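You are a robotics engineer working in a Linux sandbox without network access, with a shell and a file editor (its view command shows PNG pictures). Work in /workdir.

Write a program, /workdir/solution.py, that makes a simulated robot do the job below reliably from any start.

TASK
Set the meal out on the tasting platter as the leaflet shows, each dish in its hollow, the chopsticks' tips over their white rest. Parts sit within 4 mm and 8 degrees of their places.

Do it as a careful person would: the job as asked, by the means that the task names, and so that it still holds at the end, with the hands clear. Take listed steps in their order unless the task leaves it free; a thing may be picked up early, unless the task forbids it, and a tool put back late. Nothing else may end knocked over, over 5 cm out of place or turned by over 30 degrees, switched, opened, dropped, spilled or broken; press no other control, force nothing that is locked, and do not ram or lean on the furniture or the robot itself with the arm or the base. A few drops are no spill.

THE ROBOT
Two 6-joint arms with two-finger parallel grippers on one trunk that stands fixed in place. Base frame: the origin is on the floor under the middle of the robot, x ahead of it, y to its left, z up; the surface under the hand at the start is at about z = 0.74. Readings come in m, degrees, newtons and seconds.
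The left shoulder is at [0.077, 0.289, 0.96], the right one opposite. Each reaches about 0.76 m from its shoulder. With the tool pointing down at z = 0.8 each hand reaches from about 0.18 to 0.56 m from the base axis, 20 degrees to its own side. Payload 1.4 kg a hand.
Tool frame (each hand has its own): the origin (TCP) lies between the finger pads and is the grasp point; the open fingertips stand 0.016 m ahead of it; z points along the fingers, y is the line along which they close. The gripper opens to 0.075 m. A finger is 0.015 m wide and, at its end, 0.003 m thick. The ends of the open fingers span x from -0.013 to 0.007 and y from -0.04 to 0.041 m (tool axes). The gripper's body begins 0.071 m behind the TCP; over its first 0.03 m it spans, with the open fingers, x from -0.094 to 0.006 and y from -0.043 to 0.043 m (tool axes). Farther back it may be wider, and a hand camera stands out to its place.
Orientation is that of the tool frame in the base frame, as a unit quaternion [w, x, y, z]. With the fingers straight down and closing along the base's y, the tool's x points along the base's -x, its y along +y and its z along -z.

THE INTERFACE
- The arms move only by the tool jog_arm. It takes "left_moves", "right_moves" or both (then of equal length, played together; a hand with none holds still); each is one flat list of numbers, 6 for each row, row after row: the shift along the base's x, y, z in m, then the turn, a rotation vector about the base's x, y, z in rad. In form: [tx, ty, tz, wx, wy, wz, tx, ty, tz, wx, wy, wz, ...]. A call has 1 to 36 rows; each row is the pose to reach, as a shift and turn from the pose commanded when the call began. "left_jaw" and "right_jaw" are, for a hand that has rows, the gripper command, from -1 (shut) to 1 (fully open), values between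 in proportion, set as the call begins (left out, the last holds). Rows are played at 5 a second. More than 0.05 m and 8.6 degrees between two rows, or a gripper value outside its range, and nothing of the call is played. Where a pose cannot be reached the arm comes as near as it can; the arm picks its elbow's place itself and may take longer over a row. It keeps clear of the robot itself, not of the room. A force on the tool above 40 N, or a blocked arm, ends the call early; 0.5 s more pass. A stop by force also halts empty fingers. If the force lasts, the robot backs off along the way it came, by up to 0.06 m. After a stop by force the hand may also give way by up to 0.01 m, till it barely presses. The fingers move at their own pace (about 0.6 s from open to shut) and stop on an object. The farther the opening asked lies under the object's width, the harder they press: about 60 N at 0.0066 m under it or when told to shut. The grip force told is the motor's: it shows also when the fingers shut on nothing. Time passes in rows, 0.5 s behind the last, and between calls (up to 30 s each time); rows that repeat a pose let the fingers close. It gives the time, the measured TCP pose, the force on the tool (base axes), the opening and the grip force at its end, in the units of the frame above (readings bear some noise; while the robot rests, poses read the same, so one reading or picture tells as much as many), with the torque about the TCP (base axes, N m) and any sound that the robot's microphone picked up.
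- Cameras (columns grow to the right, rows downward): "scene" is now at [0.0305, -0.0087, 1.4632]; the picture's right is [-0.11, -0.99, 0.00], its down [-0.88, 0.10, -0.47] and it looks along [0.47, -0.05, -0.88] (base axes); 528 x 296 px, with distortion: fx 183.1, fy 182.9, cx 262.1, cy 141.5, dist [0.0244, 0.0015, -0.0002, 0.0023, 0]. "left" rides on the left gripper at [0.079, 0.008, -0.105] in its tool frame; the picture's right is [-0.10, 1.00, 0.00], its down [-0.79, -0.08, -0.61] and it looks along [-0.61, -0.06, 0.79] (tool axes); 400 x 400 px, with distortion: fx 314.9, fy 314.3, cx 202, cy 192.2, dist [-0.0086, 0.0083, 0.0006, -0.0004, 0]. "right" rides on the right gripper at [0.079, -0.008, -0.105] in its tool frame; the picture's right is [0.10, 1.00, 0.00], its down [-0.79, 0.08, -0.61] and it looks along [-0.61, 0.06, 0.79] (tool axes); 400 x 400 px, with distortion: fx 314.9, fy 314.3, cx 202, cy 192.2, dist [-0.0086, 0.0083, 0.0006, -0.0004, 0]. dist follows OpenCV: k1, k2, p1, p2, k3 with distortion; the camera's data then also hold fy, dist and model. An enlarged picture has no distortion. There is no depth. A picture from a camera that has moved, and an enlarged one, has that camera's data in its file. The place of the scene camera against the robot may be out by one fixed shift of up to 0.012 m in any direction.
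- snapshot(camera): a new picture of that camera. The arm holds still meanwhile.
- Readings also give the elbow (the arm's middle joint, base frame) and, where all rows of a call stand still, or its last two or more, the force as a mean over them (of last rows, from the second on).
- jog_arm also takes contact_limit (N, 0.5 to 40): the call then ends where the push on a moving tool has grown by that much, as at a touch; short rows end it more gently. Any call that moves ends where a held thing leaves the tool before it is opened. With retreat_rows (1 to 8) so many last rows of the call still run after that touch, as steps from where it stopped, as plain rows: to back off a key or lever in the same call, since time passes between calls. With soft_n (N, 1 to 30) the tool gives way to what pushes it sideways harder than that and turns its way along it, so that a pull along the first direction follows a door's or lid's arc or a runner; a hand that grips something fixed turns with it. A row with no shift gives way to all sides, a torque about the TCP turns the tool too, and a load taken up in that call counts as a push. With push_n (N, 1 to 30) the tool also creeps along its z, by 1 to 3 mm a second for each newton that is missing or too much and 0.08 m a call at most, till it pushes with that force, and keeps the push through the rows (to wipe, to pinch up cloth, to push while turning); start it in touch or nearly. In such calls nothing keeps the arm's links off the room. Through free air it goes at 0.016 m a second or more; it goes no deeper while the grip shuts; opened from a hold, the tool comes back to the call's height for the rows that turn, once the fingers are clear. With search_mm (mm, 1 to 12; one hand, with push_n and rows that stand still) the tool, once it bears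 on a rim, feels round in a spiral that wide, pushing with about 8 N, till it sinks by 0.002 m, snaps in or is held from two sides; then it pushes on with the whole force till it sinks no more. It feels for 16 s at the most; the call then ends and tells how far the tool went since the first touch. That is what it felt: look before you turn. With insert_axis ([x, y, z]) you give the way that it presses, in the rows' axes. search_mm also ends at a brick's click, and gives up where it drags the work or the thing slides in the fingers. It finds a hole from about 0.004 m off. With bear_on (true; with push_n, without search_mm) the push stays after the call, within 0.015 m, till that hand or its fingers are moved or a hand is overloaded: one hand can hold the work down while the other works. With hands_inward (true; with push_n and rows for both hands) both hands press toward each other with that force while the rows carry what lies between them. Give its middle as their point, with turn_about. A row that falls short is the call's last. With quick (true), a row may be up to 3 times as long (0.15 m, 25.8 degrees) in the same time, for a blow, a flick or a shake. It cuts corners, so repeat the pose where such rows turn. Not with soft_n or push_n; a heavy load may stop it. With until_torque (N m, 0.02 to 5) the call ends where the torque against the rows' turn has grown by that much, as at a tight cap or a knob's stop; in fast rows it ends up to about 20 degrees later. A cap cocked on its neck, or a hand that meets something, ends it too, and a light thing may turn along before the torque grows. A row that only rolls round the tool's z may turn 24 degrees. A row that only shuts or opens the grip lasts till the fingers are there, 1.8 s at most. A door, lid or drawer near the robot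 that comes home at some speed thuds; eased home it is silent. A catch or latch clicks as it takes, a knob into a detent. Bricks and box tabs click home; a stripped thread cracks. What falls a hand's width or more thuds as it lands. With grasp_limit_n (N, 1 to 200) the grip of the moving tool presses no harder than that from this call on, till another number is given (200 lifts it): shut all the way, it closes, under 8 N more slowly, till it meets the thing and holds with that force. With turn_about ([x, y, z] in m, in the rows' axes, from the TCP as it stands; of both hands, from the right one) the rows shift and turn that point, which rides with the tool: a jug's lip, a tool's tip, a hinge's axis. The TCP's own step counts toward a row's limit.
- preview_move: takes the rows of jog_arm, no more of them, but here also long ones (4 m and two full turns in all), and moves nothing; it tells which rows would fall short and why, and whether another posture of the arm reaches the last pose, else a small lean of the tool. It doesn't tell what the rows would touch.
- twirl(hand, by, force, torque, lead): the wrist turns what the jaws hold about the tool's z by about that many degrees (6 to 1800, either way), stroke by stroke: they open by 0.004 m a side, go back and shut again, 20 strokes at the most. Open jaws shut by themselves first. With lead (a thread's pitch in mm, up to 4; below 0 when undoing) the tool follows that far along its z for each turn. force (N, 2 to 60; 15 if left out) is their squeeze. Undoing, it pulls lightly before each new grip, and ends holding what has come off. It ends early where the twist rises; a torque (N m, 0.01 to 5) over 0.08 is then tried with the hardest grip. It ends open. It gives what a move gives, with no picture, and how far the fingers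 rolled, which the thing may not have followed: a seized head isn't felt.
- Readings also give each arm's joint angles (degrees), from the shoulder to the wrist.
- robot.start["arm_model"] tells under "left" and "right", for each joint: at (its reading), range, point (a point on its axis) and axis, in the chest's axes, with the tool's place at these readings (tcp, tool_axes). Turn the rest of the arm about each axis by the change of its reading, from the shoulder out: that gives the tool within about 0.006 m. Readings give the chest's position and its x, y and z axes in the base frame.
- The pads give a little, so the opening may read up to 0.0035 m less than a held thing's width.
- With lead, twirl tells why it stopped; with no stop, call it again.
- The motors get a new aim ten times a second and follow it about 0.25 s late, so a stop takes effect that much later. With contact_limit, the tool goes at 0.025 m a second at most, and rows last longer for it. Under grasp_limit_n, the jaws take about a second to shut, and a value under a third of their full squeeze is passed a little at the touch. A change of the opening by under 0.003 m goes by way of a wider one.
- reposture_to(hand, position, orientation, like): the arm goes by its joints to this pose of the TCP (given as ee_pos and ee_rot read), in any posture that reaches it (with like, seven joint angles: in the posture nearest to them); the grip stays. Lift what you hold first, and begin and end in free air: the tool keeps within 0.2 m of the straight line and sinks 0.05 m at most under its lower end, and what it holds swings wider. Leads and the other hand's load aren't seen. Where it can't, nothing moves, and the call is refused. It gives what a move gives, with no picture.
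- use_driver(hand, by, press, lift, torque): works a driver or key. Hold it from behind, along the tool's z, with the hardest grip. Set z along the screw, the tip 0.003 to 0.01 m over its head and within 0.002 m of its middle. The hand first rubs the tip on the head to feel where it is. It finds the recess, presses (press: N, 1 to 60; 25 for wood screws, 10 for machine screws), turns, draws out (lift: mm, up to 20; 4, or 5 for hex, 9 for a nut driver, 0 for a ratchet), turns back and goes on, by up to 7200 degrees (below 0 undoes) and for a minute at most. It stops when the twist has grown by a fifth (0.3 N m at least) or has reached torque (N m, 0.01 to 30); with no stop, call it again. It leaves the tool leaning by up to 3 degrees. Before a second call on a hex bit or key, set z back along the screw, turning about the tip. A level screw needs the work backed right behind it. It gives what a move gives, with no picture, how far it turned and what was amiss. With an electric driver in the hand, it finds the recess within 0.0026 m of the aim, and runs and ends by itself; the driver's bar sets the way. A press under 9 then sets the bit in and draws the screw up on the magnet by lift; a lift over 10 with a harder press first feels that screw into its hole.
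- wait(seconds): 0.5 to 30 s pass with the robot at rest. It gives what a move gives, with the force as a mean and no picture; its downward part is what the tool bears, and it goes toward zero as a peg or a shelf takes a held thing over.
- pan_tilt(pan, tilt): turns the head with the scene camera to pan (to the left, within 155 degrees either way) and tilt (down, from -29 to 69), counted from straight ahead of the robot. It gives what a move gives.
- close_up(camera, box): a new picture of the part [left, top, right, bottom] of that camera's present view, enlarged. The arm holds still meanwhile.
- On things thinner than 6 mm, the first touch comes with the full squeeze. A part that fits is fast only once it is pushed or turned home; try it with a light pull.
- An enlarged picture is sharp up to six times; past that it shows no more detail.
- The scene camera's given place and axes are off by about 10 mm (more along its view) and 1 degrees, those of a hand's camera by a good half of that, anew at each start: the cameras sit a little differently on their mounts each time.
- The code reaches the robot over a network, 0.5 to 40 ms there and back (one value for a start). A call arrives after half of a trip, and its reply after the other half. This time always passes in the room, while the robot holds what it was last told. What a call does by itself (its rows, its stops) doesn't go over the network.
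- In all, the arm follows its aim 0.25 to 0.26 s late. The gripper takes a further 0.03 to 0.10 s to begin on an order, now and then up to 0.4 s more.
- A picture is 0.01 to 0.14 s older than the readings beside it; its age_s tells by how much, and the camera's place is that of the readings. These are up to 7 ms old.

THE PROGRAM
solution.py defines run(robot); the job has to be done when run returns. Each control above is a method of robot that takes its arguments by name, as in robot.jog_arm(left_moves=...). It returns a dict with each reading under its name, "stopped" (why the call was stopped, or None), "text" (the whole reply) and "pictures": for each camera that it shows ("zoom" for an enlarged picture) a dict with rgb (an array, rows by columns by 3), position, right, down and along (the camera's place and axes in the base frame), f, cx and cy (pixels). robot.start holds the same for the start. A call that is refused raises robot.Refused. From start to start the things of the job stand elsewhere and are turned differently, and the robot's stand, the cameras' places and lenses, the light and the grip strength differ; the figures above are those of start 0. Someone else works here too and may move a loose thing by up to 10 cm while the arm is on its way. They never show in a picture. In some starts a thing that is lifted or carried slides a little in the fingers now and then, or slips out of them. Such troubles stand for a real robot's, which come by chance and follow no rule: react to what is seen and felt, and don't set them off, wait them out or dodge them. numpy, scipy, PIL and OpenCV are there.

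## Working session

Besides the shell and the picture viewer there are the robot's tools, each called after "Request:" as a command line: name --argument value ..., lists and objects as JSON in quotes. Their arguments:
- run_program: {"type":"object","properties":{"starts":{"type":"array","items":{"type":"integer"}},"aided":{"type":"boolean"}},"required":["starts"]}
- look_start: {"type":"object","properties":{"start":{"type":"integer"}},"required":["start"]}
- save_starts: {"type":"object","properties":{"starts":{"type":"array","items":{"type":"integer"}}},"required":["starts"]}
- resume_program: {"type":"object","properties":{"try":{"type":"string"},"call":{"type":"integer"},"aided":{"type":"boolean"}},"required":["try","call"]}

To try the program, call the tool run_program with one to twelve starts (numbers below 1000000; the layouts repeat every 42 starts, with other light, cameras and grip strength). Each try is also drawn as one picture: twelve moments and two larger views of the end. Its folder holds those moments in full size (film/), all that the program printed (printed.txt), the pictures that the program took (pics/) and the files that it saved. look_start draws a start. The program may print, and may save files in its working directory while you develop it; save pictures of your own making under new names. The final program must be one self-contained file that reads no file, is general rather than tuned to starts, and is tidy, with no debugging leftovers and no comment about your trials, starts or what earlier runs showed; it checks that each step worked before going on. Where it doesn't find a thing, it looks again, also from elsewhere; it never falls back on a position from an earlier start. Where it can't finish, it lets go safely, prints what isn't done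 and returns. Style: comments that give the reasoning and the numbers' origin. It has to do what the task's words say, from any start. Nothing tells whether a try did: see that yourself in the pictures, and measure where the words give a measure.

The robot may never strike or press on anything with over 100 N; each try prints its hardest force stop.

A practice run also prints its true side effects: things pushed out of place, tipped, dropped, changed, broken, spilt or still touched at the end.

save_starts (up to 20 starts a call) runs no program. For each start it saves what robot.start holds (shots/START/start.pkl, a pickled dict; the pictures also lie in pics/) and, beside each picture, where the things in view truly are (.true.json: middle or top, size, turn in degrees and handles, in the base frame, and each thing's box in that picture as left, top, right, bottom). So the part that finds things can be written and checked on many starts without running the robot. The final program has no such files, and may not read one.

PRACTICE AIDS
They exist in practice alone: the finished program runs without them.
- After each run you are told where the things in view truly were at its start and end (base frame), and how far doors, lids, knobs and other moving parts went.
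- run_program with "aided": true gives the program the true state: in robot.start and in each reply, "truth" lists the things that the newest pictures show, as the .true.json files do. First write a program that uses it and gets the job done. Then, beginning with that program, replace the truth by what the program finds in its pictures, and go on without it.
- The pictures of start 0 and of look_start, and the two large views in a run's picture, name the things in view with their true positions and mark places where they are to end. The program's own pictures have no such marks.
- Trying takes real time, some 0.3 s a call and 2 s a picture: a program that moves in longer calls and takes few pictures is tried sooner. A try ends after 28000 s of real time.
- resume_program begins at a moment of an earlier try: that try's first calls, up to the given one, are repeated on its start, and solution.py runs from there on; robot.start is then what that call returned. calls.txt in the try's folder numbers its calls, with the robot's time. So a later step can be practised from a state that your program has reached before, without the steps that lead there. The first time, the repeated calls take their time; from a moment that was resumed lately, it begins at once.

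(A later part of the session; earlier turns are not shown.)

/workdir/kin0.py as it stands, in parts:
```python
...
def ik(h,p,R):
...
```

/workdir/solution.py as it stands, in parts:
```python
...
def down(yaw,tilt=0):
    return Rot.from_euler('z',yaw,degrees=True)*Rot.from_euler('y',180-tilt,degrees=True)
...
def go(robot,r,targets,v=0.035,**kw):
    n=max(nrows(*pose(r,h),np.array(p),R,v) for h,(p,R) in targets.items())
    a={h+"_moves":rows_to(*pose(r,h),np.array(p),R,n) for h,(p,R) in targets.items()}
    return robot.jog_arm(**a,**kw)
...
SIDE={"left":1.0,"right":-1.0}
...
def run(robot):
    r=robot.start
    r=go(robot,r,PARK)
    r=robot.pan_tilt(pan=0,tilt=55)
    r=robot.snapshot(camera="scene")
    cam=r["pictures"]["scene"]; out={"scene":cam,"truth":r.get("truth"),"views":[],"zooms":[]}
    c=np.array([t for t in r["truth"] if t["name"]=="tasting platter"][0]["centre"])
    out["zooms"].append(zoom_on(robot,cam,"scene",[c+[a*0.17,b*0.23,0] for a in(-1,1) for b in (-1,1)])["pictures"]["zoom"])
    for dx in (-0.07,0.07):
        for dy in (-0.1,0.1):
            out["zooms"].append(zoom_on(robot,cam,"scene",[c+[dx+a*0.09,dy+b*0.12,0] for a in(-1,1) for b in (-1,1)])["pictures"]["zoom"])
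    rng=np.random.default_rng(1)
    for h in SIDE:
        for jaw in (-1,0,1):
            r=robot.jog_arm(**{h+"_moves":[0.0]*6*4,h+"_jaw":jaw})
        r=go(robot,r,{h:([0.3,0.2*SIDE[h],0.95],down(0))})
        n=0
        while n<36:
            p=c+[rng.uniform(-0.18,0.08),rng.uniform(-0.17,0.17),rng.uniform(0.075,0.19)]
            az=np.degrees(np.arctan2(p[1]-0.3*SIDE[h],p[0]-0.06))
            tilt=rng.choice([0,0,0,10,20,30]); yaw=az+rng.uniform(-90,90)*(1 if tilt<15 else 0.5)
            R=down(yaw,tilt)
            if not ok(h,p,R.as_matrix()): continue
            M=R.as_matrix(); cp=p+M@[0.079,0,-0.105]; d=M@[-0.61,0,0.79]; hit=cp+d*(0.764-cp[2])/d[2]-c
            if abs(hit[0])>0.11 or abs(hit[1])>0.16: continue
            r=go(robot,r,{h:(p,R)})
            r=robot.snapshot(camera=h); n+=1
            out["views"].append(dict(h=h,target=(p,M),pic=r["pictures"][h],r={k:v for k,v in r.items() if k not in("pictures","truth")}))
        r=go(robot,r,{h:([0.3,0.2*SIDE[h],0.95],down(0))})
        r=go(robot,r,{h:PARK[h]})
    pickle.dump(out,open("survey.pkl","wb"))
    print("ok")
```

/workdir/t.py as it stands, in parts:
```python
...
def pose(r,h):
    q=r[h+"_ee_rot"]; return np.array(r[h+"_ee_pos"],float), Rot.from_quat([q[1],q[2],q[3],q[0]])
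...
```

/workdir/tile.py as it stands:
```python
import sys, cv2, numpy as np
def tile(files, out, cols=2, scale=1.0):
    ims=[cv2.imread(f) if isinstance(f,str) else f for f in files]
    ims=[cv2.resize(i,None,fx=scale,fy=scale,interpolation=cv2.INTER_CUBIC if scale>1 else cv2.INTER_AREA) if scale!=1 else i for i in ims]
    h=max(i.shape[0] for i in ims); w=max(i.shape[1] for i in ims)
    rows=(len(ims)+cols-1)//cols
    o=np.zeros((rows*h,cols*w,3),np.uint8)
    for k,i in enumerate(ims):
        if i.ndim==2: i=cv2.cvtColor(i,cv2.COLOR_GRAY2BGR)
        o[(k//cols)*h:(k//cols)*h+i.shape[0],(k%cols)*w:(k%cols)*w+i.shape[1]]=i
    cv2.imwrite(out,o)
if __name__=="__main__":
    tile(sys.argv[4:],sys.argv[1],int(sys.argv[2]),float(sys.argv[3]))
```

```bash
cd /workdir; python3 - <<'EOF'
s=open('solution.py').read()
s=s.replace('''            r=robot.snapshot(camera=h); n+=1
            out["views"].append(dict(h=h,target=(p,M),pic=r["pictures"][h],r={k:v for k,v in r.items() if k not in("pictures","truth")}))''','''            r0=r; r=robot.wait(seconds=0.5); s=robot.snapshot(camera=h); n+=1
            out["views"].append(dict(h=h,target=(p,M),pic=s["pictures"][h],r0=r0,r=r,keys=list(s)))''')
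s=s.replace('''    r=robot.snapshot(camera="scene")
    cam=r["pictures"]["scene"]; out={"scene":cam,"truth":r.get("truth"),"views":[],"zooms":[]}
    c=np.array([t for t in r["truth"] if''','''    s=robot.snapshot(camera="scene")
    cam=s["pictures"]["scene"]; out={"scene":cam,"truth":s.get("truth"),"views":[],"zooms":[],"jaws":[]}
    c=np.array([t for t in s["truth"] if''')
s=s.replace('''        for jaw in (-1,0,1):
            r=robot.jog_arm(**{h+"_moves":[0.0]*6*4,h+"_jaw":jaw})
        r=go(robot,r,{h:([0.3,0.2*SIDE[h],0.95],down(0))})
''','''        r=go(robot,r,{h:([0.3,0.2*SIDE[h],0.95],down(0))})
        r=go(robot,r,{h:(c+[-0.08,0.05*SIDE[h],0.08],down(-20*SIDE[h]))})
        for jaw in (-1,-0.5,0,0.5,1):
            r=robot.jog_arm(**{h+"_moves":[0.0]*6*6,h+"_jaw":jaw})
            out["jaws"].append(dict(h=h,r=r,pic=robot.snapshot(camera=h)["pictures"][h],zoom=robot.close_up(camera=h,box=[100,90,300,290])["pictures"]["zoom"]))
''')
open('solution.py','w').write(s)
EOF
```

```text
(no output)
```

Request:
run_program --starts '[0,3]' --aided true

```text
start 0: the program ran to its end; ended at 256 s after 262 calls; force stops 1, the hardest at 40 N; side effects: none; picture: runs/006_start0/film.png
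truly, at the start (base frame, m): tasting platter middle [0.504, -0.111, 0.76], turned -92.0 degrees; nori sushi piece middle [0.606, 0.345, 0.752], turned -150.0 degrees; cucumber sushi piece middle [0.338, 0.206, 0.752], turned -47.0 degrees; sesame sushi piece middle [0.487, 0.157, 0.756], turned 106.0 degrees; nori sushi piece middle [0.524, 0.349, 0.752], turned -137.0 degrees; cucumber sushi piece middle [0.342, 0.309, 0.752], turned 32.0 degrees; lasagne square middle [0.505, -0.495, 0.762], turned -120.0 degrees; peanut sauce pot middle [0.665, -0.467, 0.756], turned 123.0 degrees; mint summer roll middle [0.493, -0.408, 0.762], turned 9.0 degrees; small cookie sandwich middle [0.389, -0.479, 0.761], turned 122.0 degrees; chopstick rest middle [0.289, -0.26, 0.751], turned 171.0 degrees; red chopstick middle [0.298, -0.024, 0.761], turned -83.0 degrees; red chopstick middle [0.322, -0.02, 0.761], turned -83.0 degrees; chopstick holder middle [0.312, -0.037, 0.751], turned -83.0 degrees; takeaway tray middle [0.453, -0.46, 0.745], turned -81.0 degrees; sushi tray middle [0.5, 0.21, 0.745], turned -90.0 degrees
truly, at the end (base frame, m): tasting platter middle [0.504, -0.111, 0.76], turned -92.0 degrees; nori sushi piece middle [0.606, 0.345, 0.752], turned -150.0 degrees; cucumber sushi piece middle [0.338, 0.206, 0.752], turned -47.0 degrees; sesame sushi piece middle [0.511, 0.247, 0.756], turned -150.0 degrees; sesame sushi piece middle [0.487, 0.157, 0.756], turned 106.0 degrees; nori sushi piece middle [0.524, 0.349, 0.752], turned -137.0 degrees; cucumber sushi piece middle [0.342, 0.309, 0.752], turned 32.0 degrees; lasagne square middle [0.505, -0.495, 0.762], turned -120.0 degrees; peanut sauce pot middle [0.665, -0.467, 0.756], turned 123.0 degrees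; mint summer roll middle [0.493, -0.408, 0.762], turned 9.0 degrees; small cookie sandwich middle [0.389, -0.479, 0.761], turned 122.0 degrees; chopstick rest middle [0.289, -0.26, 0.751], turned 171.0 degrees; red chopstick middle [0.298, -0.024, 0.761], turned -83.0 degrees; red chopstick middle [0.322, -0.02, 0.761], turned -83.0 degrees; takeaway tray middle [0.453, -0.46, 0.745], turned -81.0 degrees
ok

start 3: the program ran to its end; ended at 277 s after 262 calls; force stops 0; side effects: none; picture: runs/006_start3/film.png
truly, at the start (base frame, m): tasting platter middle [0.489, -0.007, 0.76], turned -93.0 degrees; nori sushi piece middle [0.447, 0.479, 0.752], turned -106.0 degrees; cucumber sushi piece middle [0.291, 0.432, 0.752], turned 8.0 degrees; sesame sushi piece middle [0.537, 0.439, 0.752], turned -179.0 degrees; sesame sushi piece middle [0.366, 0.31, 0.756], turned -27.0 degrees; nori sushi piece middle [0.613, 0.292, 0.752], turned 6.0 degrees; cucumber sushi piece middle [0.65, 0.395, 0.752], turned -53.0 degrees; lasagne square middle [0.359, -0.449, 0.758], turned 99.0 degrees; peanut sauce pot middle [0.471, -0.488, 0.756], turned 150.0 degrees; mint summer roll middle [0.603, -0.267, 0.759], turned 131.0 degrees; small cookie sandwich middle [0.474, -0.343, 0.761], turned 177.0 degrees; chopstick rest middle [0.32, -0.103, 0.751], turned -27.0 degrees; red chopstick middle [0.292, 0.077, 0.761], turned -94.0 degrees; red chopstick middle [0.316, 0.076, 0.761], turned -94.0 degrees; takeaway tray middle [0.448, -0.322, 0.745], turned -91.0 degrees; sushi tray middle [0.435, 0.298, 0.745], turned -88.0 degrees
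truly, at the end (base frame, m): tasting platter middle [0.489, -0.007, 0.76], turned -93.0 degrees; nori sushi piece middle [0.447, 0.479, 0.752], turned -106.0 degrees; cucumber sushi piece middle [0.291, 0.432, 0.752], turned 8.0 degrees; sesame sushi piece middle [0.537, 0.439, 0.752], turned -179.0 degrees; sesame sushi piece middle [0.366, 0.31, 0.756], turned -27.0 degrees; nori sushi piece middle [0.613, 0.292, 0.752], turned 6.0 degrees; cucumber sushi piece middle [0.65, 0.395, 0.752], turned -53.0 degrees; lasagne square middle [0.359, -0.449, 0.758], turned 99.0 degrees; peanut sauce pot middle [0.471, -0.488, 0.756], turned 150.0 degrees; mint summer roll middle [0.603, -0.267, 0.759], turned 131.0 degrees; small cookie sandwich middle [0.474, -0.343, 0.761], turned 177.0 degrees; chopstick rest middle [0.32, -0.103, 0.751], turned -27.0 degrees; red chopstick middle [0.292, 0.077, 0.761], turned -94.0 degrees; red chopstick middle [0.316, 0.076, 0.761], turned -94.0 degrees
ok
```

```bash
cd /workdir; cat lib0.py kin0.py > t.py; cat >> t.py <<'EOF'
from tile import tile
d=pickle.load(open('runs/006_start0/survey.pkl','rb'))
for i,v in enumerate(d['views']):
    h=v['h']; p,R=pose(v['r'],h); p0,R0=pose(v['r0'],h)
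    if v['r0']['stopped'] or i%6==0: print(i,h,v['r0']['stopped'],np.round(v['target'][0],3),np.round((p-v['target'][0])*1e3,1),np.round((p-p0)*1e3,1),np.round(np.degrees((R*Rot.from_matrix(v['target'][1]).inv()).as_rotvec()),1),v['r'][h+'_force'],v['r'][h+'_joint angles'])
    if v['r0']['stopped']: print(v['r0']['text'][:400])
tile([v['pic']['rgb'][:,:,::-1] for v in d['views'][::6]],'my/a.png',4,1)
tile([v['pic']['rgb'][:,:,::-1] for v in d['jaws'][:5:2]]+[v['zoom']['rgb'][:,:,::-1] for v in d['jaws'][:5:2]],'my/b.png',3,1.3)
print([j['r'][j['h']+'_opening'] for j in d['jaws']])
EOF
python3 t.py
```

```text
0 left None [0.457 0.042 0.852] [ -2.5   0.  -10.6] [ 0.1  0.4 -0.6] [1.5 0.5 0.2] [3.9, -2.9, -0.3] [33.0, 41.9, 0.0, 78.8, 41.4, 85.2, -16.2]
6 left None [0.424 0.055 0.882] [-3.3 -2.8 -6.8] [ 0.2  0.7 -0.2] [ 0.2 -0.3  0.4] [-1.1, -0.3, -0.6] [37.7, 49.9, 0.0, 57.2, 72.8, 90.3, -32.0]
12 left None [ 0.407 -0.03   0.877] [ 0.1 -2.6 -0.9] [-0.1 -0.1  0. ] [ 0.3 -0.6 -1.3] [3.2, -1.5, 0.1] [42.8, 31.8, 0.0, 89.8, 28.8, 84.5, -10.9]
18 left None [0.455 0.037 0.859] [-0.1  1.2 10.3] [0.4 0.4 0.2] [-0.3 -0.4 -0.1] [-6.0, 3.3, -1.7] [35.1, 49.2, 0.0, 58.7, 67.1, 81.1, -63.7]
24 left None [0.472 0.028 0.94 ] [-3.  -3.5  7.8] [0.2 0.2 0.2] [-0.8 -1.3 -0.6] [-8.1, 5.2, -3.2] [33.0, 44.0, 0.0, 50.8, 67.1, 78.6, -33.7]
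30 left None [ 0.412 -0.009  0.858] [ 1.4  5.2 -4.4] [-0.2  0.1 -0.2] [0.4 0.8 0.7] [4.3, -3.7, 0.2] [41.9, 41.5, 0.0, 76.3, 48.5, 103.6, 42.3]
36 right None [ 0.364 -0.22   0.948] [ 1.8  0.2 -5. ] [-0.1 -0.1  0.1] [-0.3  0.1  0.2] [2.7, 1.6, -0.2] [16.5, 19.5, 0.0, 90.0, 70.6, 90.2, -12.8]
42 right None [ 0.423 -0.189  0.949] [ 3.1  1.9 -7.7] [ 0.1 -0.1  0. ] [-1.6  0.2 -0.5] [4.8, 2.7, 1.6] [19.8, 25.7, 0.0, 80.7, 70.1, 82.3, -65.1]
48 right None [ 0.471 -0.198  0.84 ] [3.2 3.  2.6] [ 0.1 -0.5  0.2] [-0.1 -1.4 -0.5] [-6.0, -1.3, -0.6] [15.1, 48.7, 0.0, 66.4, 63.5, 90.4, -7.4]
54 right None [ 0.378 -0.156  0.927] [ 6.5 -4.2  2.3] [0.1 0.  0.3] [-0.8 -1.3 -0.6] [-4.6, -2.3, -1.3] [19.5, 25.2, 0.0, 84.9, 69.0, 91.2, 38.3]
60 right None [ 0.454 -0.123  0.905] [-1.8  3.3  5.4] [ 0.1 -0.1 -0.1] [-0.7 -1.3  1.3] [-5.4, -1.3, -1.6] [19.3, 37.4, 0.0, 70.5, 71.0, 91.0, 81.9]
66 right None [ 0.526 -0.234  0.852] [-1.7  7.3  6.2] [0.2 0.  0.1] [ 1.4 -0.5  0.7] [-8.1, -0.5, -0.6] [13.6, 51.8, 0.0, 57.2, 70.2, 88.8, -71.7]
[0.0001, 0.019, 0.0373, 0.056, 0.0752, 0.0002, 0.0189, 0.037, 0.0561, 0.0748]
```

View /workdir/my/a.png

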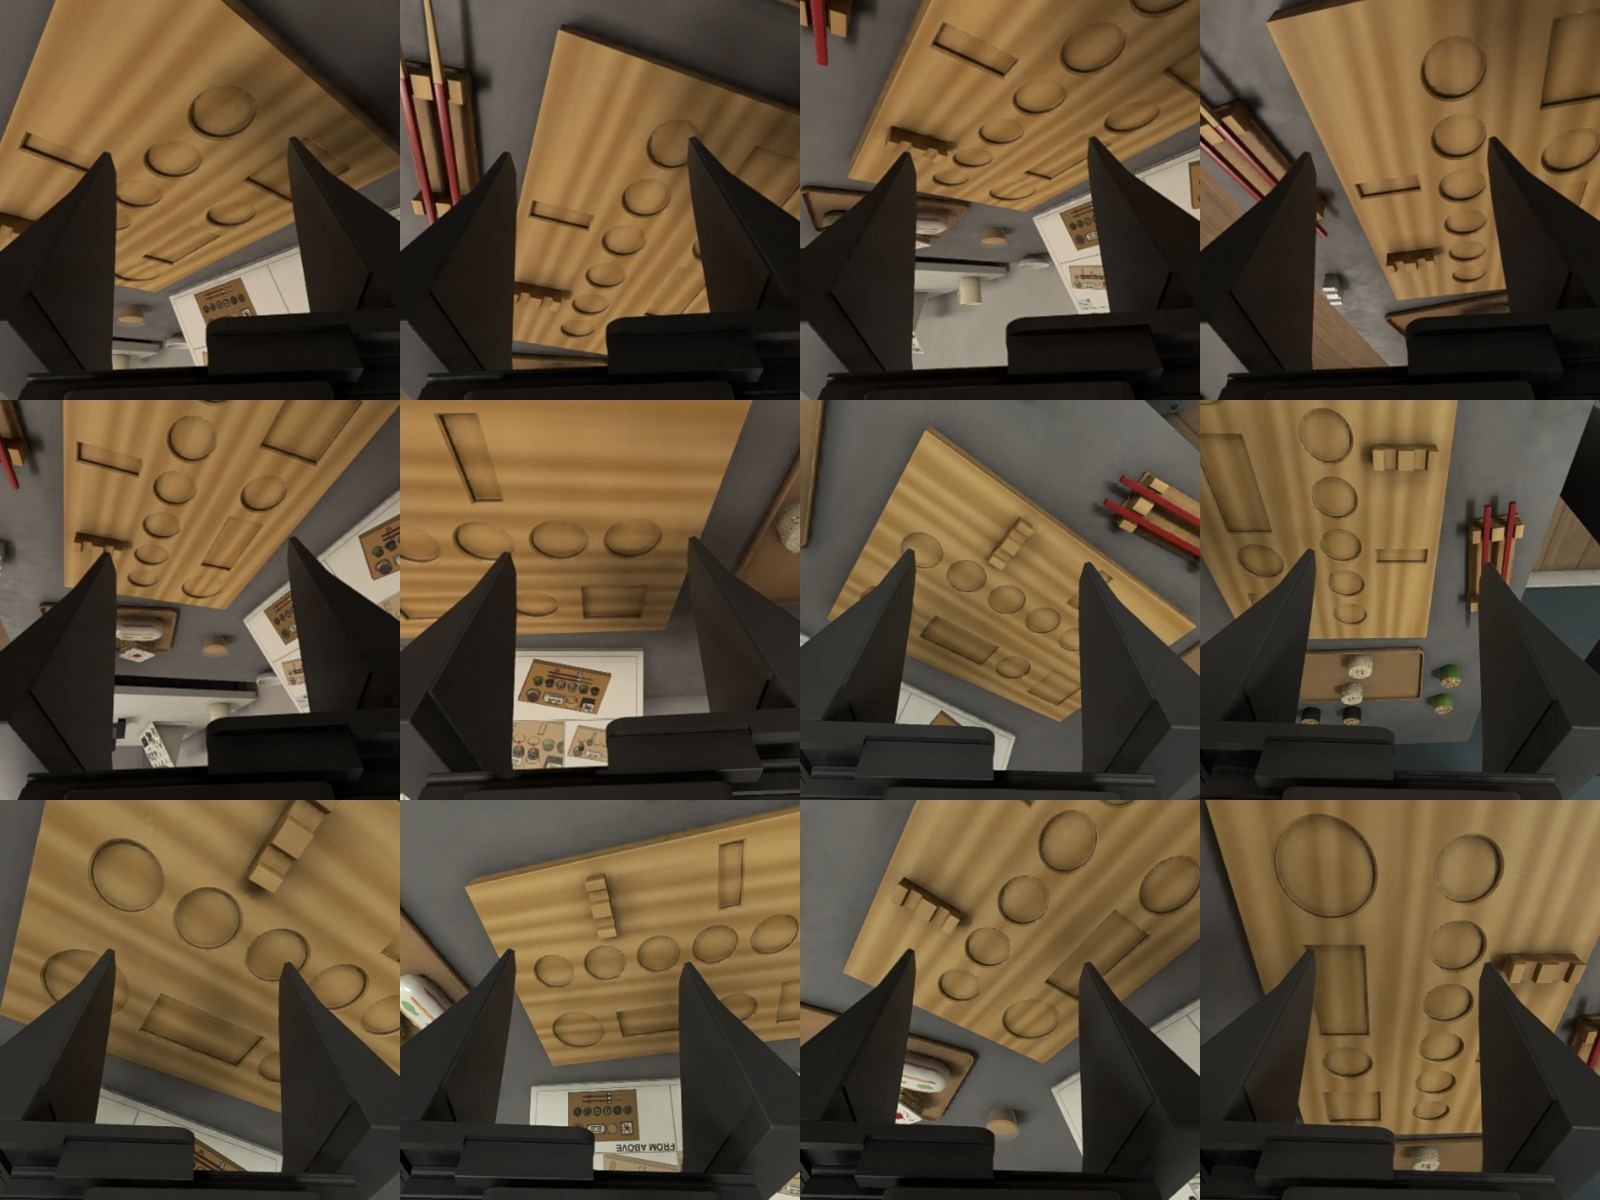

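View /workdir/my/b.png

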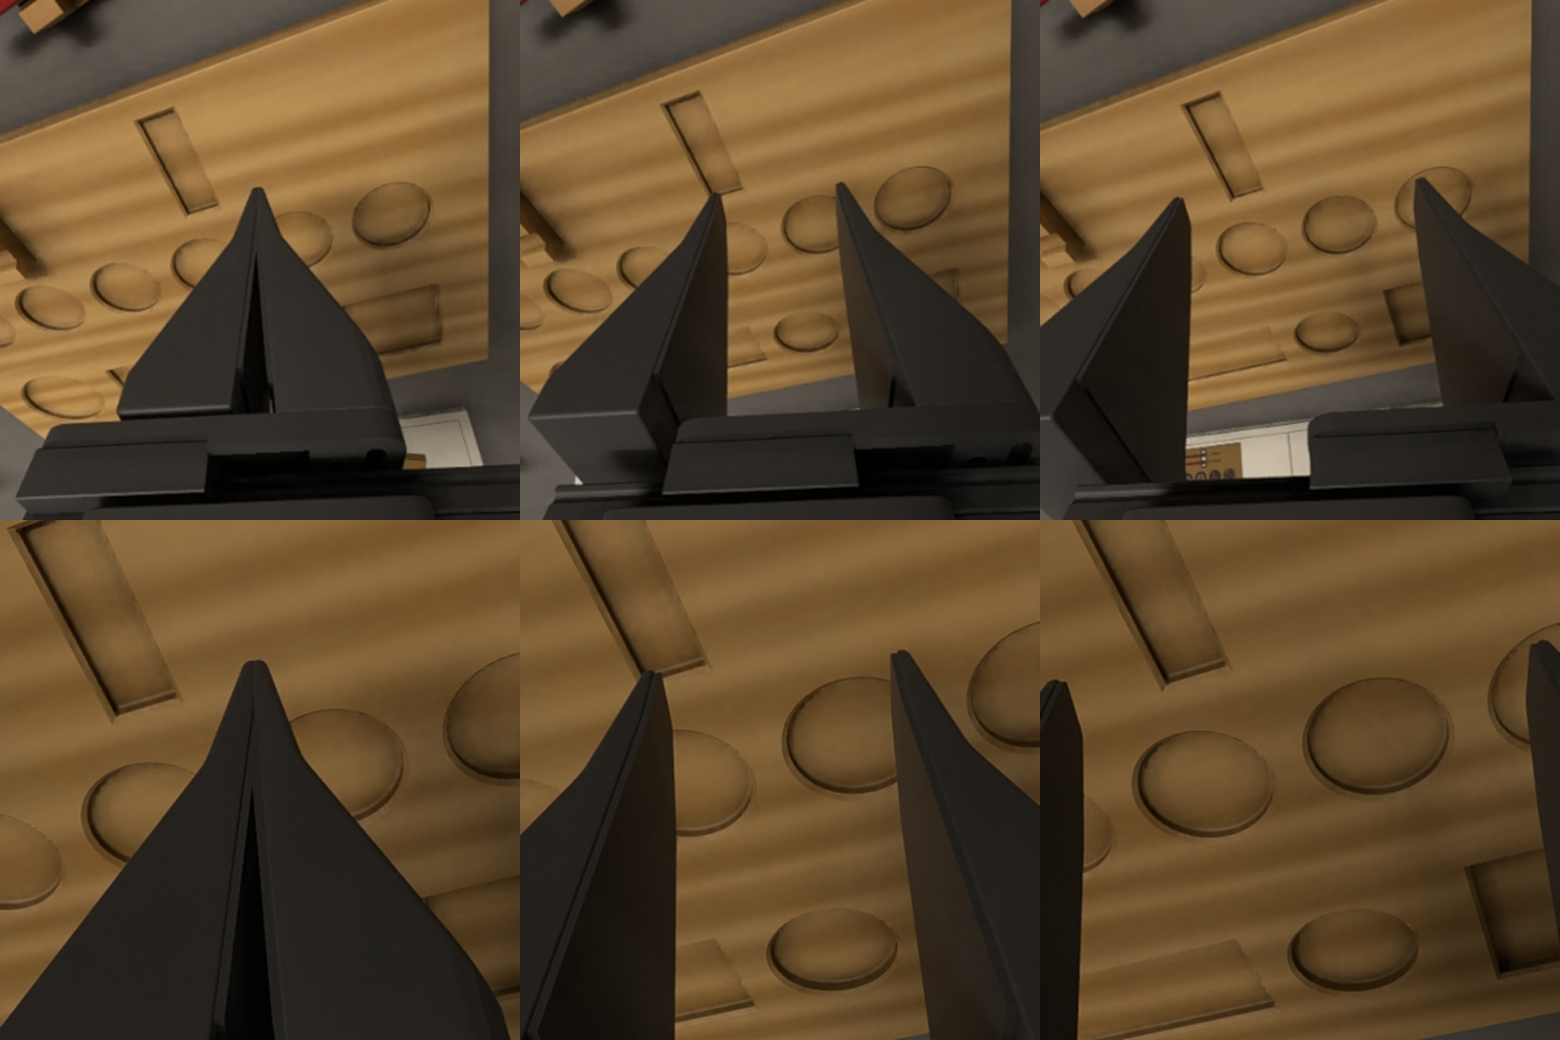

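```bash
cd /workdir; grep -n -i "stop\|force" runs/006_start0/calls.txt | head; sed -n 8,16p runs/006_start0/calls.txt; cat > vis0.py <<'EOF'
import numpy as np, cv2, pickle
from scipy.spatial.transform import Rotation as Rot
from scipy.optimize import least_squares
from scipy.ndimage import map_coordinates, gaussian_filter
class Cam:
    def __init__(s,pic):
        s.rgb=pic['rgb']; s.p=np.array(pic['position'],float)
        R=np.stack([pic['right'],pic['down'],pic['along']],1); s.R=Rot.from_matrix(R).as_matrix()
        s.f=np.array([pic['f'],pic.get('fy',pic['f'])]); s.c=np.array([pic['cx'],pic['cy']]); s.dist=np.array(pic.get('dist',np.zeros(5)),float)
        s.p0,s.R0=s.p.copy(),s.R.copy()
    def proj(s,P,p=None,R=None):
        d=(P-(s.p if p is None else p))@(s.R if R is None else R); z=np.maximum(d[...,2],1e-3); x,y=d[...,0]/z,d[...,1]/z
        k1,k2,p1,p2,k3=s.dist; r=np.minimum(x*x+y*y,4); g=1+r*(k1+r*(k2+r*k3))
        return np.stack([x*g+2*p1*x*y+p2*(r+2*x*x),y*g+p1*(r+2*y*y)+2*p2*x*y],-1)*s.f+s.c
    def ortho(s,fn,xs,ys):
        X,Y=np.meshgrid(xs,ys); uv=s.proj(fn(X,Y)).astype(np.float32)
        return cv2.remap(s.rgb,uv[...,0],uv[...,1],cv2.INTER_CUBIC)
def rz(a): c,s=np.cos(a),np.sin(a); return np.array([[c,-s,0],[s,c,0],[0,0,1]])
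EOF
cat > t.py <<'EOF'
from vis0 import *
from tile import tile
d=pickle.load(open('runs/006_start3/survey.pkl','rb'))
t=[t for t in d['truth'] if t['name']=='tasting platter'][0]
C=np.array(t['centre']); C[2]=0.764; Rp=rz(np.radians(t['yaw']))
cams=[Cam(z) for z in d['zooms']]
# outer edge of the top
pts=[];tan=[]
for a,b in (((-.185,-.125),(.185,-.125)),((.185,-.125),(.185,.125)),((.185,.125),(-.185,.125)),((-.185,.125),(-.185,-.125))):
    a=np.array(a+(0,));b=np.array(b+(0,))
    for s in np.linspace(.04,.96,40): pts.append(a+(b-a)*s); tan.append((b-a)/np.linalg.norm(b-a))
pts=np.array(pts);tan=np.array(tan); nrm=np.stack([tan[:,1],-tan[:,0],0*tan[:,0]],1)
P=pts@Rp.T+C; T=tan@Rp.T; N=nrm@Rp.T
face=((cams[0].p-P)*N).sum(1)>0; P[face,2]=0.74
x=np.zeros(6)
for rad in (40,15,6,3,3):
    obs=[]
    for c in cams:
        c.p=c.p0+x[:3]; c.R=Rot.from_rotvec(x[3:]).as_matrix()@c.R0
        im=c.rgb.astype(float); w=gaussian_filter((im[...,0]-im[...,2])/(im.sum(2)+10),1)
        uv=c.proj(P); tt=c.proj(P+T*1e-3)-uv; n=np.stack([-tt[:,1],tt[:,0]],1); n/=np.linalg.norm(n,axis=1)[:,None]
        n*=np.sign(((c.proj(P+N*1e-3)-uv)*n).sum(1))[:,None]
        k=(uv>rad*.3+2).all(1)&(uv[:,0]<526-rad*.3)&(uv[:,1]<294-rad*.3)
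        s=np.arange(-rad,rad+.01,.25); q=uv[k,None]+n[k,None]*s[None,:,None]
        pr=map_coordinates(w,[q[...,1],q[...,0]],order=3,mode='nearest'); g=-np.gradient(pr,axis=1)
        obs.append((c,P[k],n[k],uv[k]+n[k]*s[g.argmax(1)][:,None]))
    def res(x):
        return np.concatenate([((c.proj(Pk,c.p0+x[:3],Rot.from_rotvec(x[3:]).as_matrix()@c.R0)-u)*n).sum(1) for c,Pk,n,u in obs]+[x[:3]/0.012,x[3:]/0.02])
    s=least_squares(res,x,loss='cauchy',f_scale=max(0.7,rad/5)); x=s.x; print(np.round(x,4),np.median(abs(s.fun)))
acc=0;cnt=0
xs=np.arange(-.195,.195,.00025); ys=np.arange(.135,-.135,-.00025)
for c in cams[1:]:
    c.p=c.p0+x[:3]; c.R=Rot.from_rotvec(x[3:]).as_matrix()@c.R0
    o=c.ortho(lambda X,Y:np.stack([X,Y,0*X],-1)@Rp.T+C,xs,ys).astype(float); m=cv2.erode((o.sum(2)>0).astype(np.uint8),np.ones((9,9)))[...,None]
    acc=acc+o*m; cnt=cnt+m
o=np.clip(acc/np.maximum(cnt,1)*1.5,0,255).astype(np.uint8)[:,:,::-1].copy()
for X in np.arange(-180,181,20): 
    u=int((X+195)*4); cv2.line(o,(u,0),(u,12),(0,255,255)); cv2.putText(o,str(X),(u-14,28),0,0.45,(0,255,255))
for Y in np.arange(-120,121,20): 
    v=int((135-Y)*4); cv2.line(o,(0,v),(12,v),(0,255,255)); cv2.putText(o,str(Y),(12,v+4),0,0.45,(0,255,255))
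cv2.imwrite('my/a.png',o)
EOF
python3 t.py
```

```text
8 4.4 s close_up
9 7.0 s jog_arm
10 9.4 s jog_arm
11 11.5 s jog_arm
12 11.6 s snapshot
13 11.6 s close_up
14 13.5 s jog_arm
15 13.6 s snapshot
16 13.6 s close_up
[ 0.0001 -0.0004 -0.0231 -0.0104 -0.031   0.0045] 0.40100304955274535
[ 0.0013 -0.0016 -0.0226 -0.0102 -0.0295  0.0062] 0.34455396985050823
[ 0.001  -0.0022 -0.0229 -0.0096 -0.03    0.0067] 0.285880916688432
[ 0.0007 -0.0032 -0.0231 -0.0086 -0.0305  0.0073] 0.2658492461817305
[ 0.0007 -0.0032 -0.0232 -0.0086 -0.0306  0.0071] 0.2623585855524899
```

View /workdir/my/a.png

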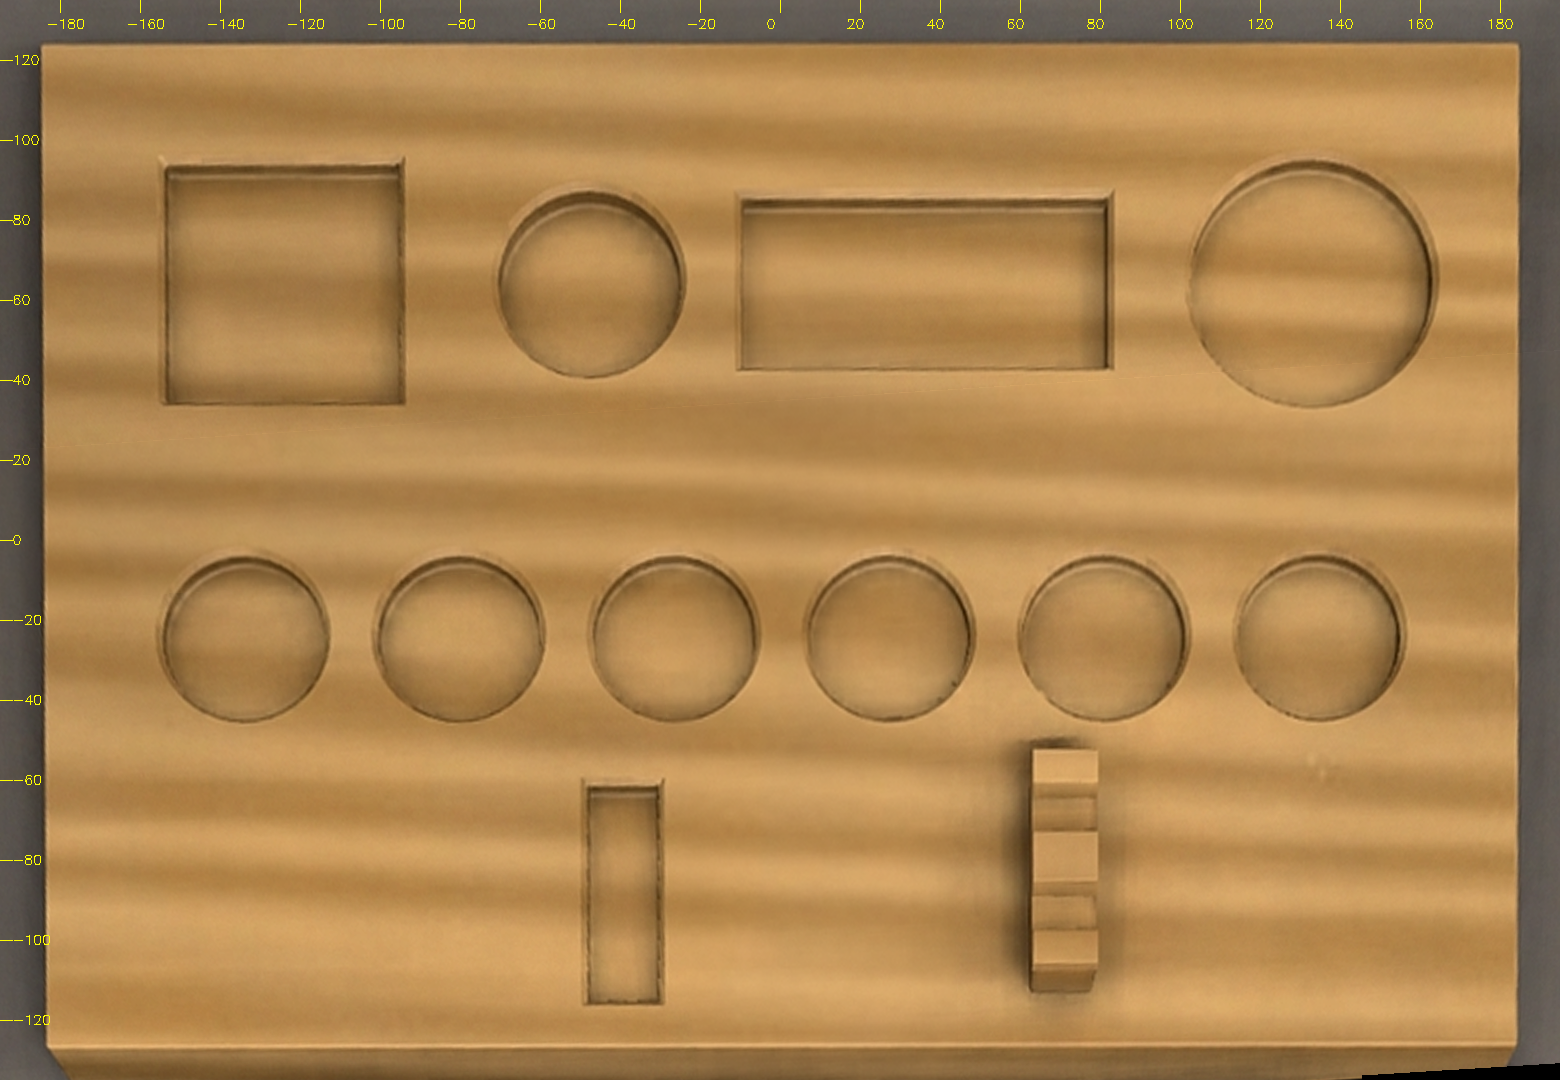

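```bash
cd /workdir; python3 -c "import torch" 2>&1 | tail -1; python3 -c "import matplotlib; print('mpl')" 2>&1 | tail -1;  python3 -c "import sklearn; print('skl')" 2>&1 | tail -1; which gcc g++; cat lib0.py kin0.py > t.py; cat >> t.py <<'EOF'
np.set_printoptions(precision=2,suppress=True,linewidth=200)
for s in (0,3):
  d=pickle.load(open(f'runs/006_start{s}/survey.pkl','rb'))
  print([ (j['r']['stopped']) for j in d['jaws']], d['jaws'][0]['r']['left_joint angles'])
  for h in SIDE:
    V=[v for v in d['views'] if v['h']==h]
    # e_k = meas - cmd ; cmd_{k+1}= shift applied to cmd_k ; unknown cmd_0
    def chain(x):
        p,R=pose(V[0]['r'],h); pc=p+x[:3]; Rc=Rot.from_rotvec(x[3:])*R; E=[];S=[];Q=[]
        for a,b in zip(V[:-1],V[1:]):
            p,R=pose(a['r'],h); pt,Rt=b['target']
            qc0=ik(h,pc,Rc.as_matrix())
            pc=pc+pt-p; Rc=Rot.from_matrix(Rt)*R.inv()*Rc
            p2,R2=pose(b['r'],h); q2=ik(h,p2,R2.as_matrix()); qc=ik(h,pc,Rc.as_matrix())
            # direction of the last part of the straight move
            qb=ik(h,p2+(p-p2)*0.15,(Rot.from_rotvec(0.15*(R*R2.inv()).as_rotvec())*R2).as_matrix())
            if qc is None or qb is None: qc=qb=q2
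            E.append(np.degrees(q2-qc)); S.append(np.degrees(q2-qb)); Q.append(np.degrees(q2))
        return np.array(E),np.array(S),np.array(Q)
    from scipy.optimize import least_squares
    def res(x):
        E,S,Q=chain(x[:6]); return (E+x[6:12]*np.tanh(S/0.3)-np.r_[0,x[12:15],0,0]).ravel()
    o=least_squares(res,np.zeros(15),loss='cauchy',f_scale=0.15); E,S,Q=chain(o.x[:6])
    print(s,h,'band',o.x[6:12],'sag',o.x[12:],'res',np.median(abs(o.fun.reshape(-1,6)),0))
    if s==3 and h=='left':
        for e,ss,q in list(zip(E,S,Q))[:16]: print(e,ss,q.round(0))
EOF
python3 t.py
```

```text
ModuleNotFoundError: No module named 'torch'
ModuleNotFoundError: No module named 'matplotlib'
ModuleNotFoundError: No module named 'sklearn'
[None, None, None, None, None, None, None, None, None, None] [40.9, 72.4, 0.0, 19.5, 87.5, 90.4, 23.9]
0 left band [0.28 0.82 0.58 0.37 0.3  0.43] sag [-0.04  0.01 -0.09] res [0.08 0.19 0.27 0.17 0.13 0.13]
0 right band [0.28 0.9  0.62 0.44 0.48 0.42] sag [ 0.37 -0.09 -0.2 ] res [0.1  0.14 0.15 0.15 0.1  0.13]
[None, None, None, None, None, None, None, None, None, None] [34.6, 52.0, 0.0, 60.7, 66.4, 90.0, 14.9]
3 left band [0.25 0.77 0.61 0.44 0.44 0.39] sag [ 0.06 -0.2   0.21] res [0.06 0.11 0.12 0.1  0.13 0.14]
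[ 0.26  0.85 -0.98 -0.08  0.45  0.3 ] [-3.47 -2.01  0.36  2.24 -2.27 -6.78] [-42.   9. 113.  39.  -9. -25.]
[ 0.39 -0.6  -0.04 -0.12 -0.33 -0.66] [ -0.77   9.66 -15.81   9.14   0.47   6.  ] [-46.  58.  47.  74.  -1.  15.]
[ 0.28  0.82 -0.81  0.58 -0.34  0.25] [-0.08 -2.67  3.7  -0.8   0.24 -5.54] [-46.  40.  74.  68.   0. -22.]
[-0.13 -0.73  0.38 -0.28  0.01  0.21] [ 2.95  4.44 -7.7   2.93 -0.08 -4.91] [-22.  58.  45.  76.   0. -50.]
[ 0.22  0.86 -1.07  1.03 -0.23 -0.35] [-0.56 -3.91  6.38 -3.05  4.55 14.06] [-30.  18. 115.  26.  19.  39.]
[-0.36 -0.65  0.3  -0.23  0.12  0.6 ] [  0.57   5.42 -10.18   9.59  -0.18 -13.67] [-31.  45.  63.  72.  -1. -55.]
[-0.34  0.61 -0.57  0.57 -0.41 -0.54] [ 1.49 -5.02  6.94 -3.79  2.61 11.49] [-26.   8. 119.  34.   6.  17.]
[ 0.26 -1.23  1.12 -0.69  0.44 -0.35] [ -0.42   8.39 -15.45   8.18  -0.19   0.31] [-30.  49.  52.  68.   4.  18.]
[ 0.19 -0.81 -0.66 -0.26  0.44  0.21] [-0.95  0.33  0.28  0.98 -0.25 -2.72] [-37.  50.  55.  74.   0.  -0.]
[-0.26 -0.45 -0.08 -0.21 -0.46  0.72] [ 2.03  0.54 -1.68  1.38  0.06 -6.43] [-23.  54.  43.  84.   0. -42.]
[ 0.25  0.28 -0.17  0.13  0.21 -0.35] [-0.63 -0.02  0.43 -0.37 -0.01  3.35] [-27.  55.  44.  82.   0. -19.]
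[ 0.34  1.1  -0.92  0.59  0.33  0.65] [-2.18 -1.92  3.41 -1.49 -0.06 -8.77] [-39.  38.  75.  67.   0. -75.]
[-0.2   1.03 -0.71  0.6  -0.19 -0.3 ] [ 0.55 -3.35  6.92 -3.44 -0.11 24.09] [-40.  43.  74.  64.   0.  80.]
[-0.11  0.78 -0.83  0.6   0.48  0.49] [ 2.   -6.51  4.94 -1.5  -0.63 -9.65] [-28.   2. 115.  44.   5.  15.]
[ 0.27 -0.83  0.07 -0.01  0.44 -0.18] [ -2.39  10.72 -17.09   9.19  -0.13   0.63] [-52.  53.  50.  76.  -0.  13.]
[-0.28  0.85 -0.86  0.77  0.32  0.3 ] [ 0.16 -2.21  5.44 -5.64 -0.93 -3.41] [-50.  32.  96.  34.  -4. -10.]
3 right band [0.22 0.8  0.57 0.41 0.38 0.37] sag [0.01 0.09 0.02] res [0.09 0.19 0.14 0.12 0.1  0.12]which: no gcc in (/usr/local/sbin:/usr/local/bin:/usr/sbin:/usr/bin:/sbin:/bin)
which: no g++ in (/usr/local/sbin:/usr/local/bin:/usr/sbin:/usr/bin:/sbin:/bin)
```

```bash
cd /workdir; cat > ba.py <<'EOF'
from vis0 import *
from tile import tile
import sys
np.set_printoptions(precision=2,suppress=True,linewidth=200)
PAR=dict(top=22,floor=16,rim=20,sx=0,sp=54,sy=-24,sr=20,qx=-124.5,by=65,qh=29,px=-47.5,pr=22.5,lx=36,lh=46,lw=21,cx=133,cr=30,rx=-39,ry=-88,rh=9,rw=27,nb=0)
def model(g):
    P=[];N=[];K=[]
    def circ(x,y,r,n=28):
        a=np.arange(n)*2*np.pi/n; nn=np.stack([np.cos(a),np.sin(a)],1); P.append(np.array([x,y])+r*nn); N.append(nn); K.append(np.zeros(n))
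    def rect(x,y,a,b,ns,k=0):
        for (nx,ny),n in zip(((1,0),(-1,0),(0,1),(0,-1)),(ns[1],ns[1],ns[0],ns[0])):
            s=((np.arange(n)+.5)/n*2-1)*.92
            P.append(np.stack([x+nx*a+abs(ny)*a*s,y+ny*b+abs(nx)*b*s],1)); N.append(np.tile([nx,ny],(n,1))); K.append(np.full(n,k))
    for i in range(6): circ(g['sx']+g['sp']*(i-2.5),g['sy'],g['sr'])
    circ(g['px'],g['by'],g['pr']); circ(g['cx'],g['by'],g['cr'],40)
    rect(g['qx'],g['by'],g['qh'],g['qh'],(12,12)); rect(g['lx'],g['by'],g['lh'],g['lw'],(18,8)); rect(g['rx'],g['ry'],g['rh'],g['rw'],(4,12))
    rect(0,0,185,125,(60,40),1)
    P=np.concatenate(P)*1e-3;N=np.concatenate(N).astype(float);K=np.concatenate(K)
    return np.c_[P,0*K],np.c_[N,0*K],K
def lift(g,P,N,K,face):
    P=P.copy(); P[:,2]=np.where(K==1,np.where(face,0,g['top']),np.where(face,g['rim'],g['floor']))*1e-3
    P+=N*(g['nb']*1e-3*((K==0)&face))[:,None]
    return P
def feats(c):
    im=c.rgb.astype(np.float32); s=im.sum(2)
    c.wood=cv2.GaussianBlur((im[...,0]-im[...,2])/(s+20),(0,0),0.8)
    c.log=cv2.GaussianBlur(np.log(s+20),(0,0),0.8)
    c.dark=cv2.dilate(((cv2.GaussianBlur(s,(0,0),1)<175)&(c.wood<0.12)).astype(np.uint8),np.ones((7,7)))
def frame(c,P,N):
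    T=np.stack([-N[:,1],N[:,0],0*N[:,0]],1); uv=c.proj(P); tt=c.proj(P+T*1e-3)-uv; n=np.stack([-tt[:,1],tt[:,0]],1); n/=np.linalg.norm(n,axis=1)[:,None]+1e-9
    n*=np.sign(((c.proj(P+N*1e-3)-uv)*n).sum(1))[:,None]; return uv,n
def prof(img,uv,n,s):
    q=(uv[:,None]+n[:,None]*s[None,:,None]).astype(np.float32); return cv2.remap(img,q[...,0],q[...,1],cv2.INTER_CUBIC,borderMode=cv2.BORDER_REPLICATE)
def coarse(c,g):
    P,N,K=model(g); face=((c.p-P)*N).sum(1)>0; P=lift(g,P,N,K,face)
    L=cv2.GaussianBlur(c.log,(0,0),1); a=cv2.Sobel(L,-1,2,0);b=cv2.Sobel(L,-1,0,2);d=cv2.Sobel(L,-1,1,1)
    wm=(c.wood>0.17).astype(np.uint8)
    val=np.clip((a+b)/2+np.hypot((a-b)/2,d),0,0.08)/0.08*cv2.erode(wm,np.ones((7,7)))
    edge=cv2.morphologyEx(wm,cv2.MORPH_GRADIENT,np.ones((3,3))).astype(np.float32)
    M=[cv2.GaussianBlur(m,(0,0),2.5) for m in (val,edge)]; best=(-1e9,)
    S=70
    for roll in np.radians(np.arange(-8,9,2)):
      for dz in (-.015,0,.015):
        R=c.R@rz(roll); p=c.p+c.R[:,2]*dz; uv=np.round(c.proj(P,p,R)).astype(int); sc=0
        front=(P-p)@R[:,2]>0.05
        for k in (0,1):
            A=np.zeros((c.log.shape[0]+2*S,c.log.shape[1]+2*S),np.float32); u=uv[(K==k)&front]+S; u=u[(u>=0).all(1)&(u[:,0]<A.shape[1])&(u[:,1]<A.shape[0])]
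            np.add.at(A,(u[:,1],u[:,0]),1); sc=sc+cv2.matchTemplate(A,M[k]-0.12*wm*(k==0),cv2.TM_CCORR)
        j=np.unravel_index(sc.argmax(),sc.shape)
        if sc[j]>best[0]: best=(sc[j],R,p,S-j[1],S-j[0])
    _,R,p,du,dv=best
    c.p=p; c.R=R@Rot.from_rotvec([dv/c.f[1]*.9,-du/c.f[0]*.9,0]).as_matrix()
def measure(c,g,rad):
    P,N,K=model(g); face=((c.p-P)*N).sum(1)>0; P=lift(g,P,N,K,face); uv,n=frame(c,P,N)
    H,W=c.log.shape; s=np.arange(-rad-2,rad+2.01,.25)
    k=(uv>4).all(1)&(uv[:,0]<W-4)&(uv[:,1]<H-4)&((P-c.p)@c.R[:,2]>0.05)
    L=prof(c.log,uv,n,s); Wd=prof(c.wood,uv,n,s); D=prof(c.dark.astype(np.float32),uv,n,s)
    val=L[:,:-12]+L[:,12:]-2*L[:,6:-6]; st=Wd[:,2:-10]-Wd[:,10:-2]
    sc=np.where((K==0)[:,None],val/0.03,st/0.06); j=sc.argmax(1); off=s[6:-6][j]
    k&=(sc.max(1)>1)&np.where(K==0,Wd.min(1)>0.15,(Wd[:,0]>0.17)&(D[:,0]<.5))&(j>0)&(j<sc.shape[1]-1)
    return k,face,n,uv+n*off[:,None]
def fit(c,g,rads=(10,6,4,3,3)):
    for rad in rads:
        k,face,n,u=measure(c,g,rad); P,N,K=model(g); P=lift(g,P,N,K,face)
        p,R=c.p,c.R
        f=lambda x:((c.proj(P[k],p+x[:3],Rot.from_rotvec(x[3:]).as_matrix()@R)-u[k])*n[k]).sum(1)
        o=least_squares(lambda x:np.r_[f(x),x[:3]/.02,x[3:]/.1],np.zeros(6),loss='cauchy',f_scale=rad/5)
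        c.p=p+o.x[:3]; c.R=Rot.from_rotvec(o.x[3:]).as_matrix()@R
    c.obs=(k,face,n,u); c.q=(int((abs(o.fun[:-6])<1).sum()),int(k.sum()),np.median(abs(o.fun[:-6])))
def draw(c,g,z=2):
    im=cv2.resize(c.rgb[:,:,::-1],None,fx=z,fy=z,interpolation=cv2.INTER_CUBIC); k,face,n,u=c.obs; P,N,K=model(g); uv=c.proj(lift(g,P,N,K,face))
    for a,kk in zip(uv,k): cv2.circle(im,tuple(np.round((a+.5)*z-.5).astype(int).tolist()),1,(0,255,0) if kk else (0,0,255),-1)
    return im
def load(run,g):
    d=pickle.load(open(run+'/survey.pkl','rb'))
    t=[t for t in d['truth'] if t['name']=='tasting platter'][0]
    C=np.array(t['centre']); C[2]=0.74; Rp=rz(np.radians(t['yaw'])); cams=[]
    for v in d['views']:
        c=Cam(v['pic']); c.v=v; c.C=C; c.Rp=Rp; c.p=Rp.T@(c.p-C); c.R=Rp.T@c.R; feats(c); coarse(c,g); fit(c,g); cams.append(c)
    return cams
if __name__=="__main__":
    g=dict(PAR); cams=load('runs/006_start0',g)+load('runs/006_start3',g)
    pickle.dump([c.__dict__ for c in cams],open('my/cams.pkl','wb'))
    for i,c in enumerate(cams):
        if i%6==0 or c.q[2]>0.6: print(i,c.v['h'],c.q,(c.Rp@c.p+c.C-c.p0)*1e3,np.degrees(Rot.from_matrix(c.Rp@c.R@c.R0.T).as_rotvec()))
    tile([draw(c,g,1.3) for c in cams[3::24]],'my/a.png',3)
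EOF
time python3 ba.py
```

```text
Traceback (most recent call last):
  File "/workdir/ba.py", line 82, in <module>
    g=dict(PAR); cams=load('runs/006_start0',g)+load('runs/006_start3',g)
                      ~~~~^^^^^^^^^^^^^^^^^^^^^
  File "/workdir/ba.py", line 79, in load
    c=Cam(v['pic']); c.v=v; c.C=C; c.Rp=Rp; c.p=Rp.T@(c.p-C); c.R=Rp.T@c.R; feats(c); coarse(c,g); fit(c,g); cams.append(c)
                                                                                      ~~~~~~^^^^^
  File "/workdir/ba.py", line 48, in coarse
    np.add.at(A,(u[:,1],u[:,0]),1); sc=sc+cv2.matchTemplate(A,M[k]-0.12*wm*(k==0),cv2.TM_CCORR)
                                          ~~~~~~~~~~~~~~~~~^^^^^^^^^^^^^^^^^^^^^^^^^^^^^^^^^^^^
cv2.error: OpenCV(4.12.0) /io/opencv/modules/imgproc/src/templmatch.cpp:1168: error: (-215:Assertion failed) (depth == CV_8U || depth == CV_32F) && type == _templ.type() && _img.dims() <= 2 in function 'matchTemplate'


real	0m0.960s
user	0m0.900s
sys	0m0.189s
```

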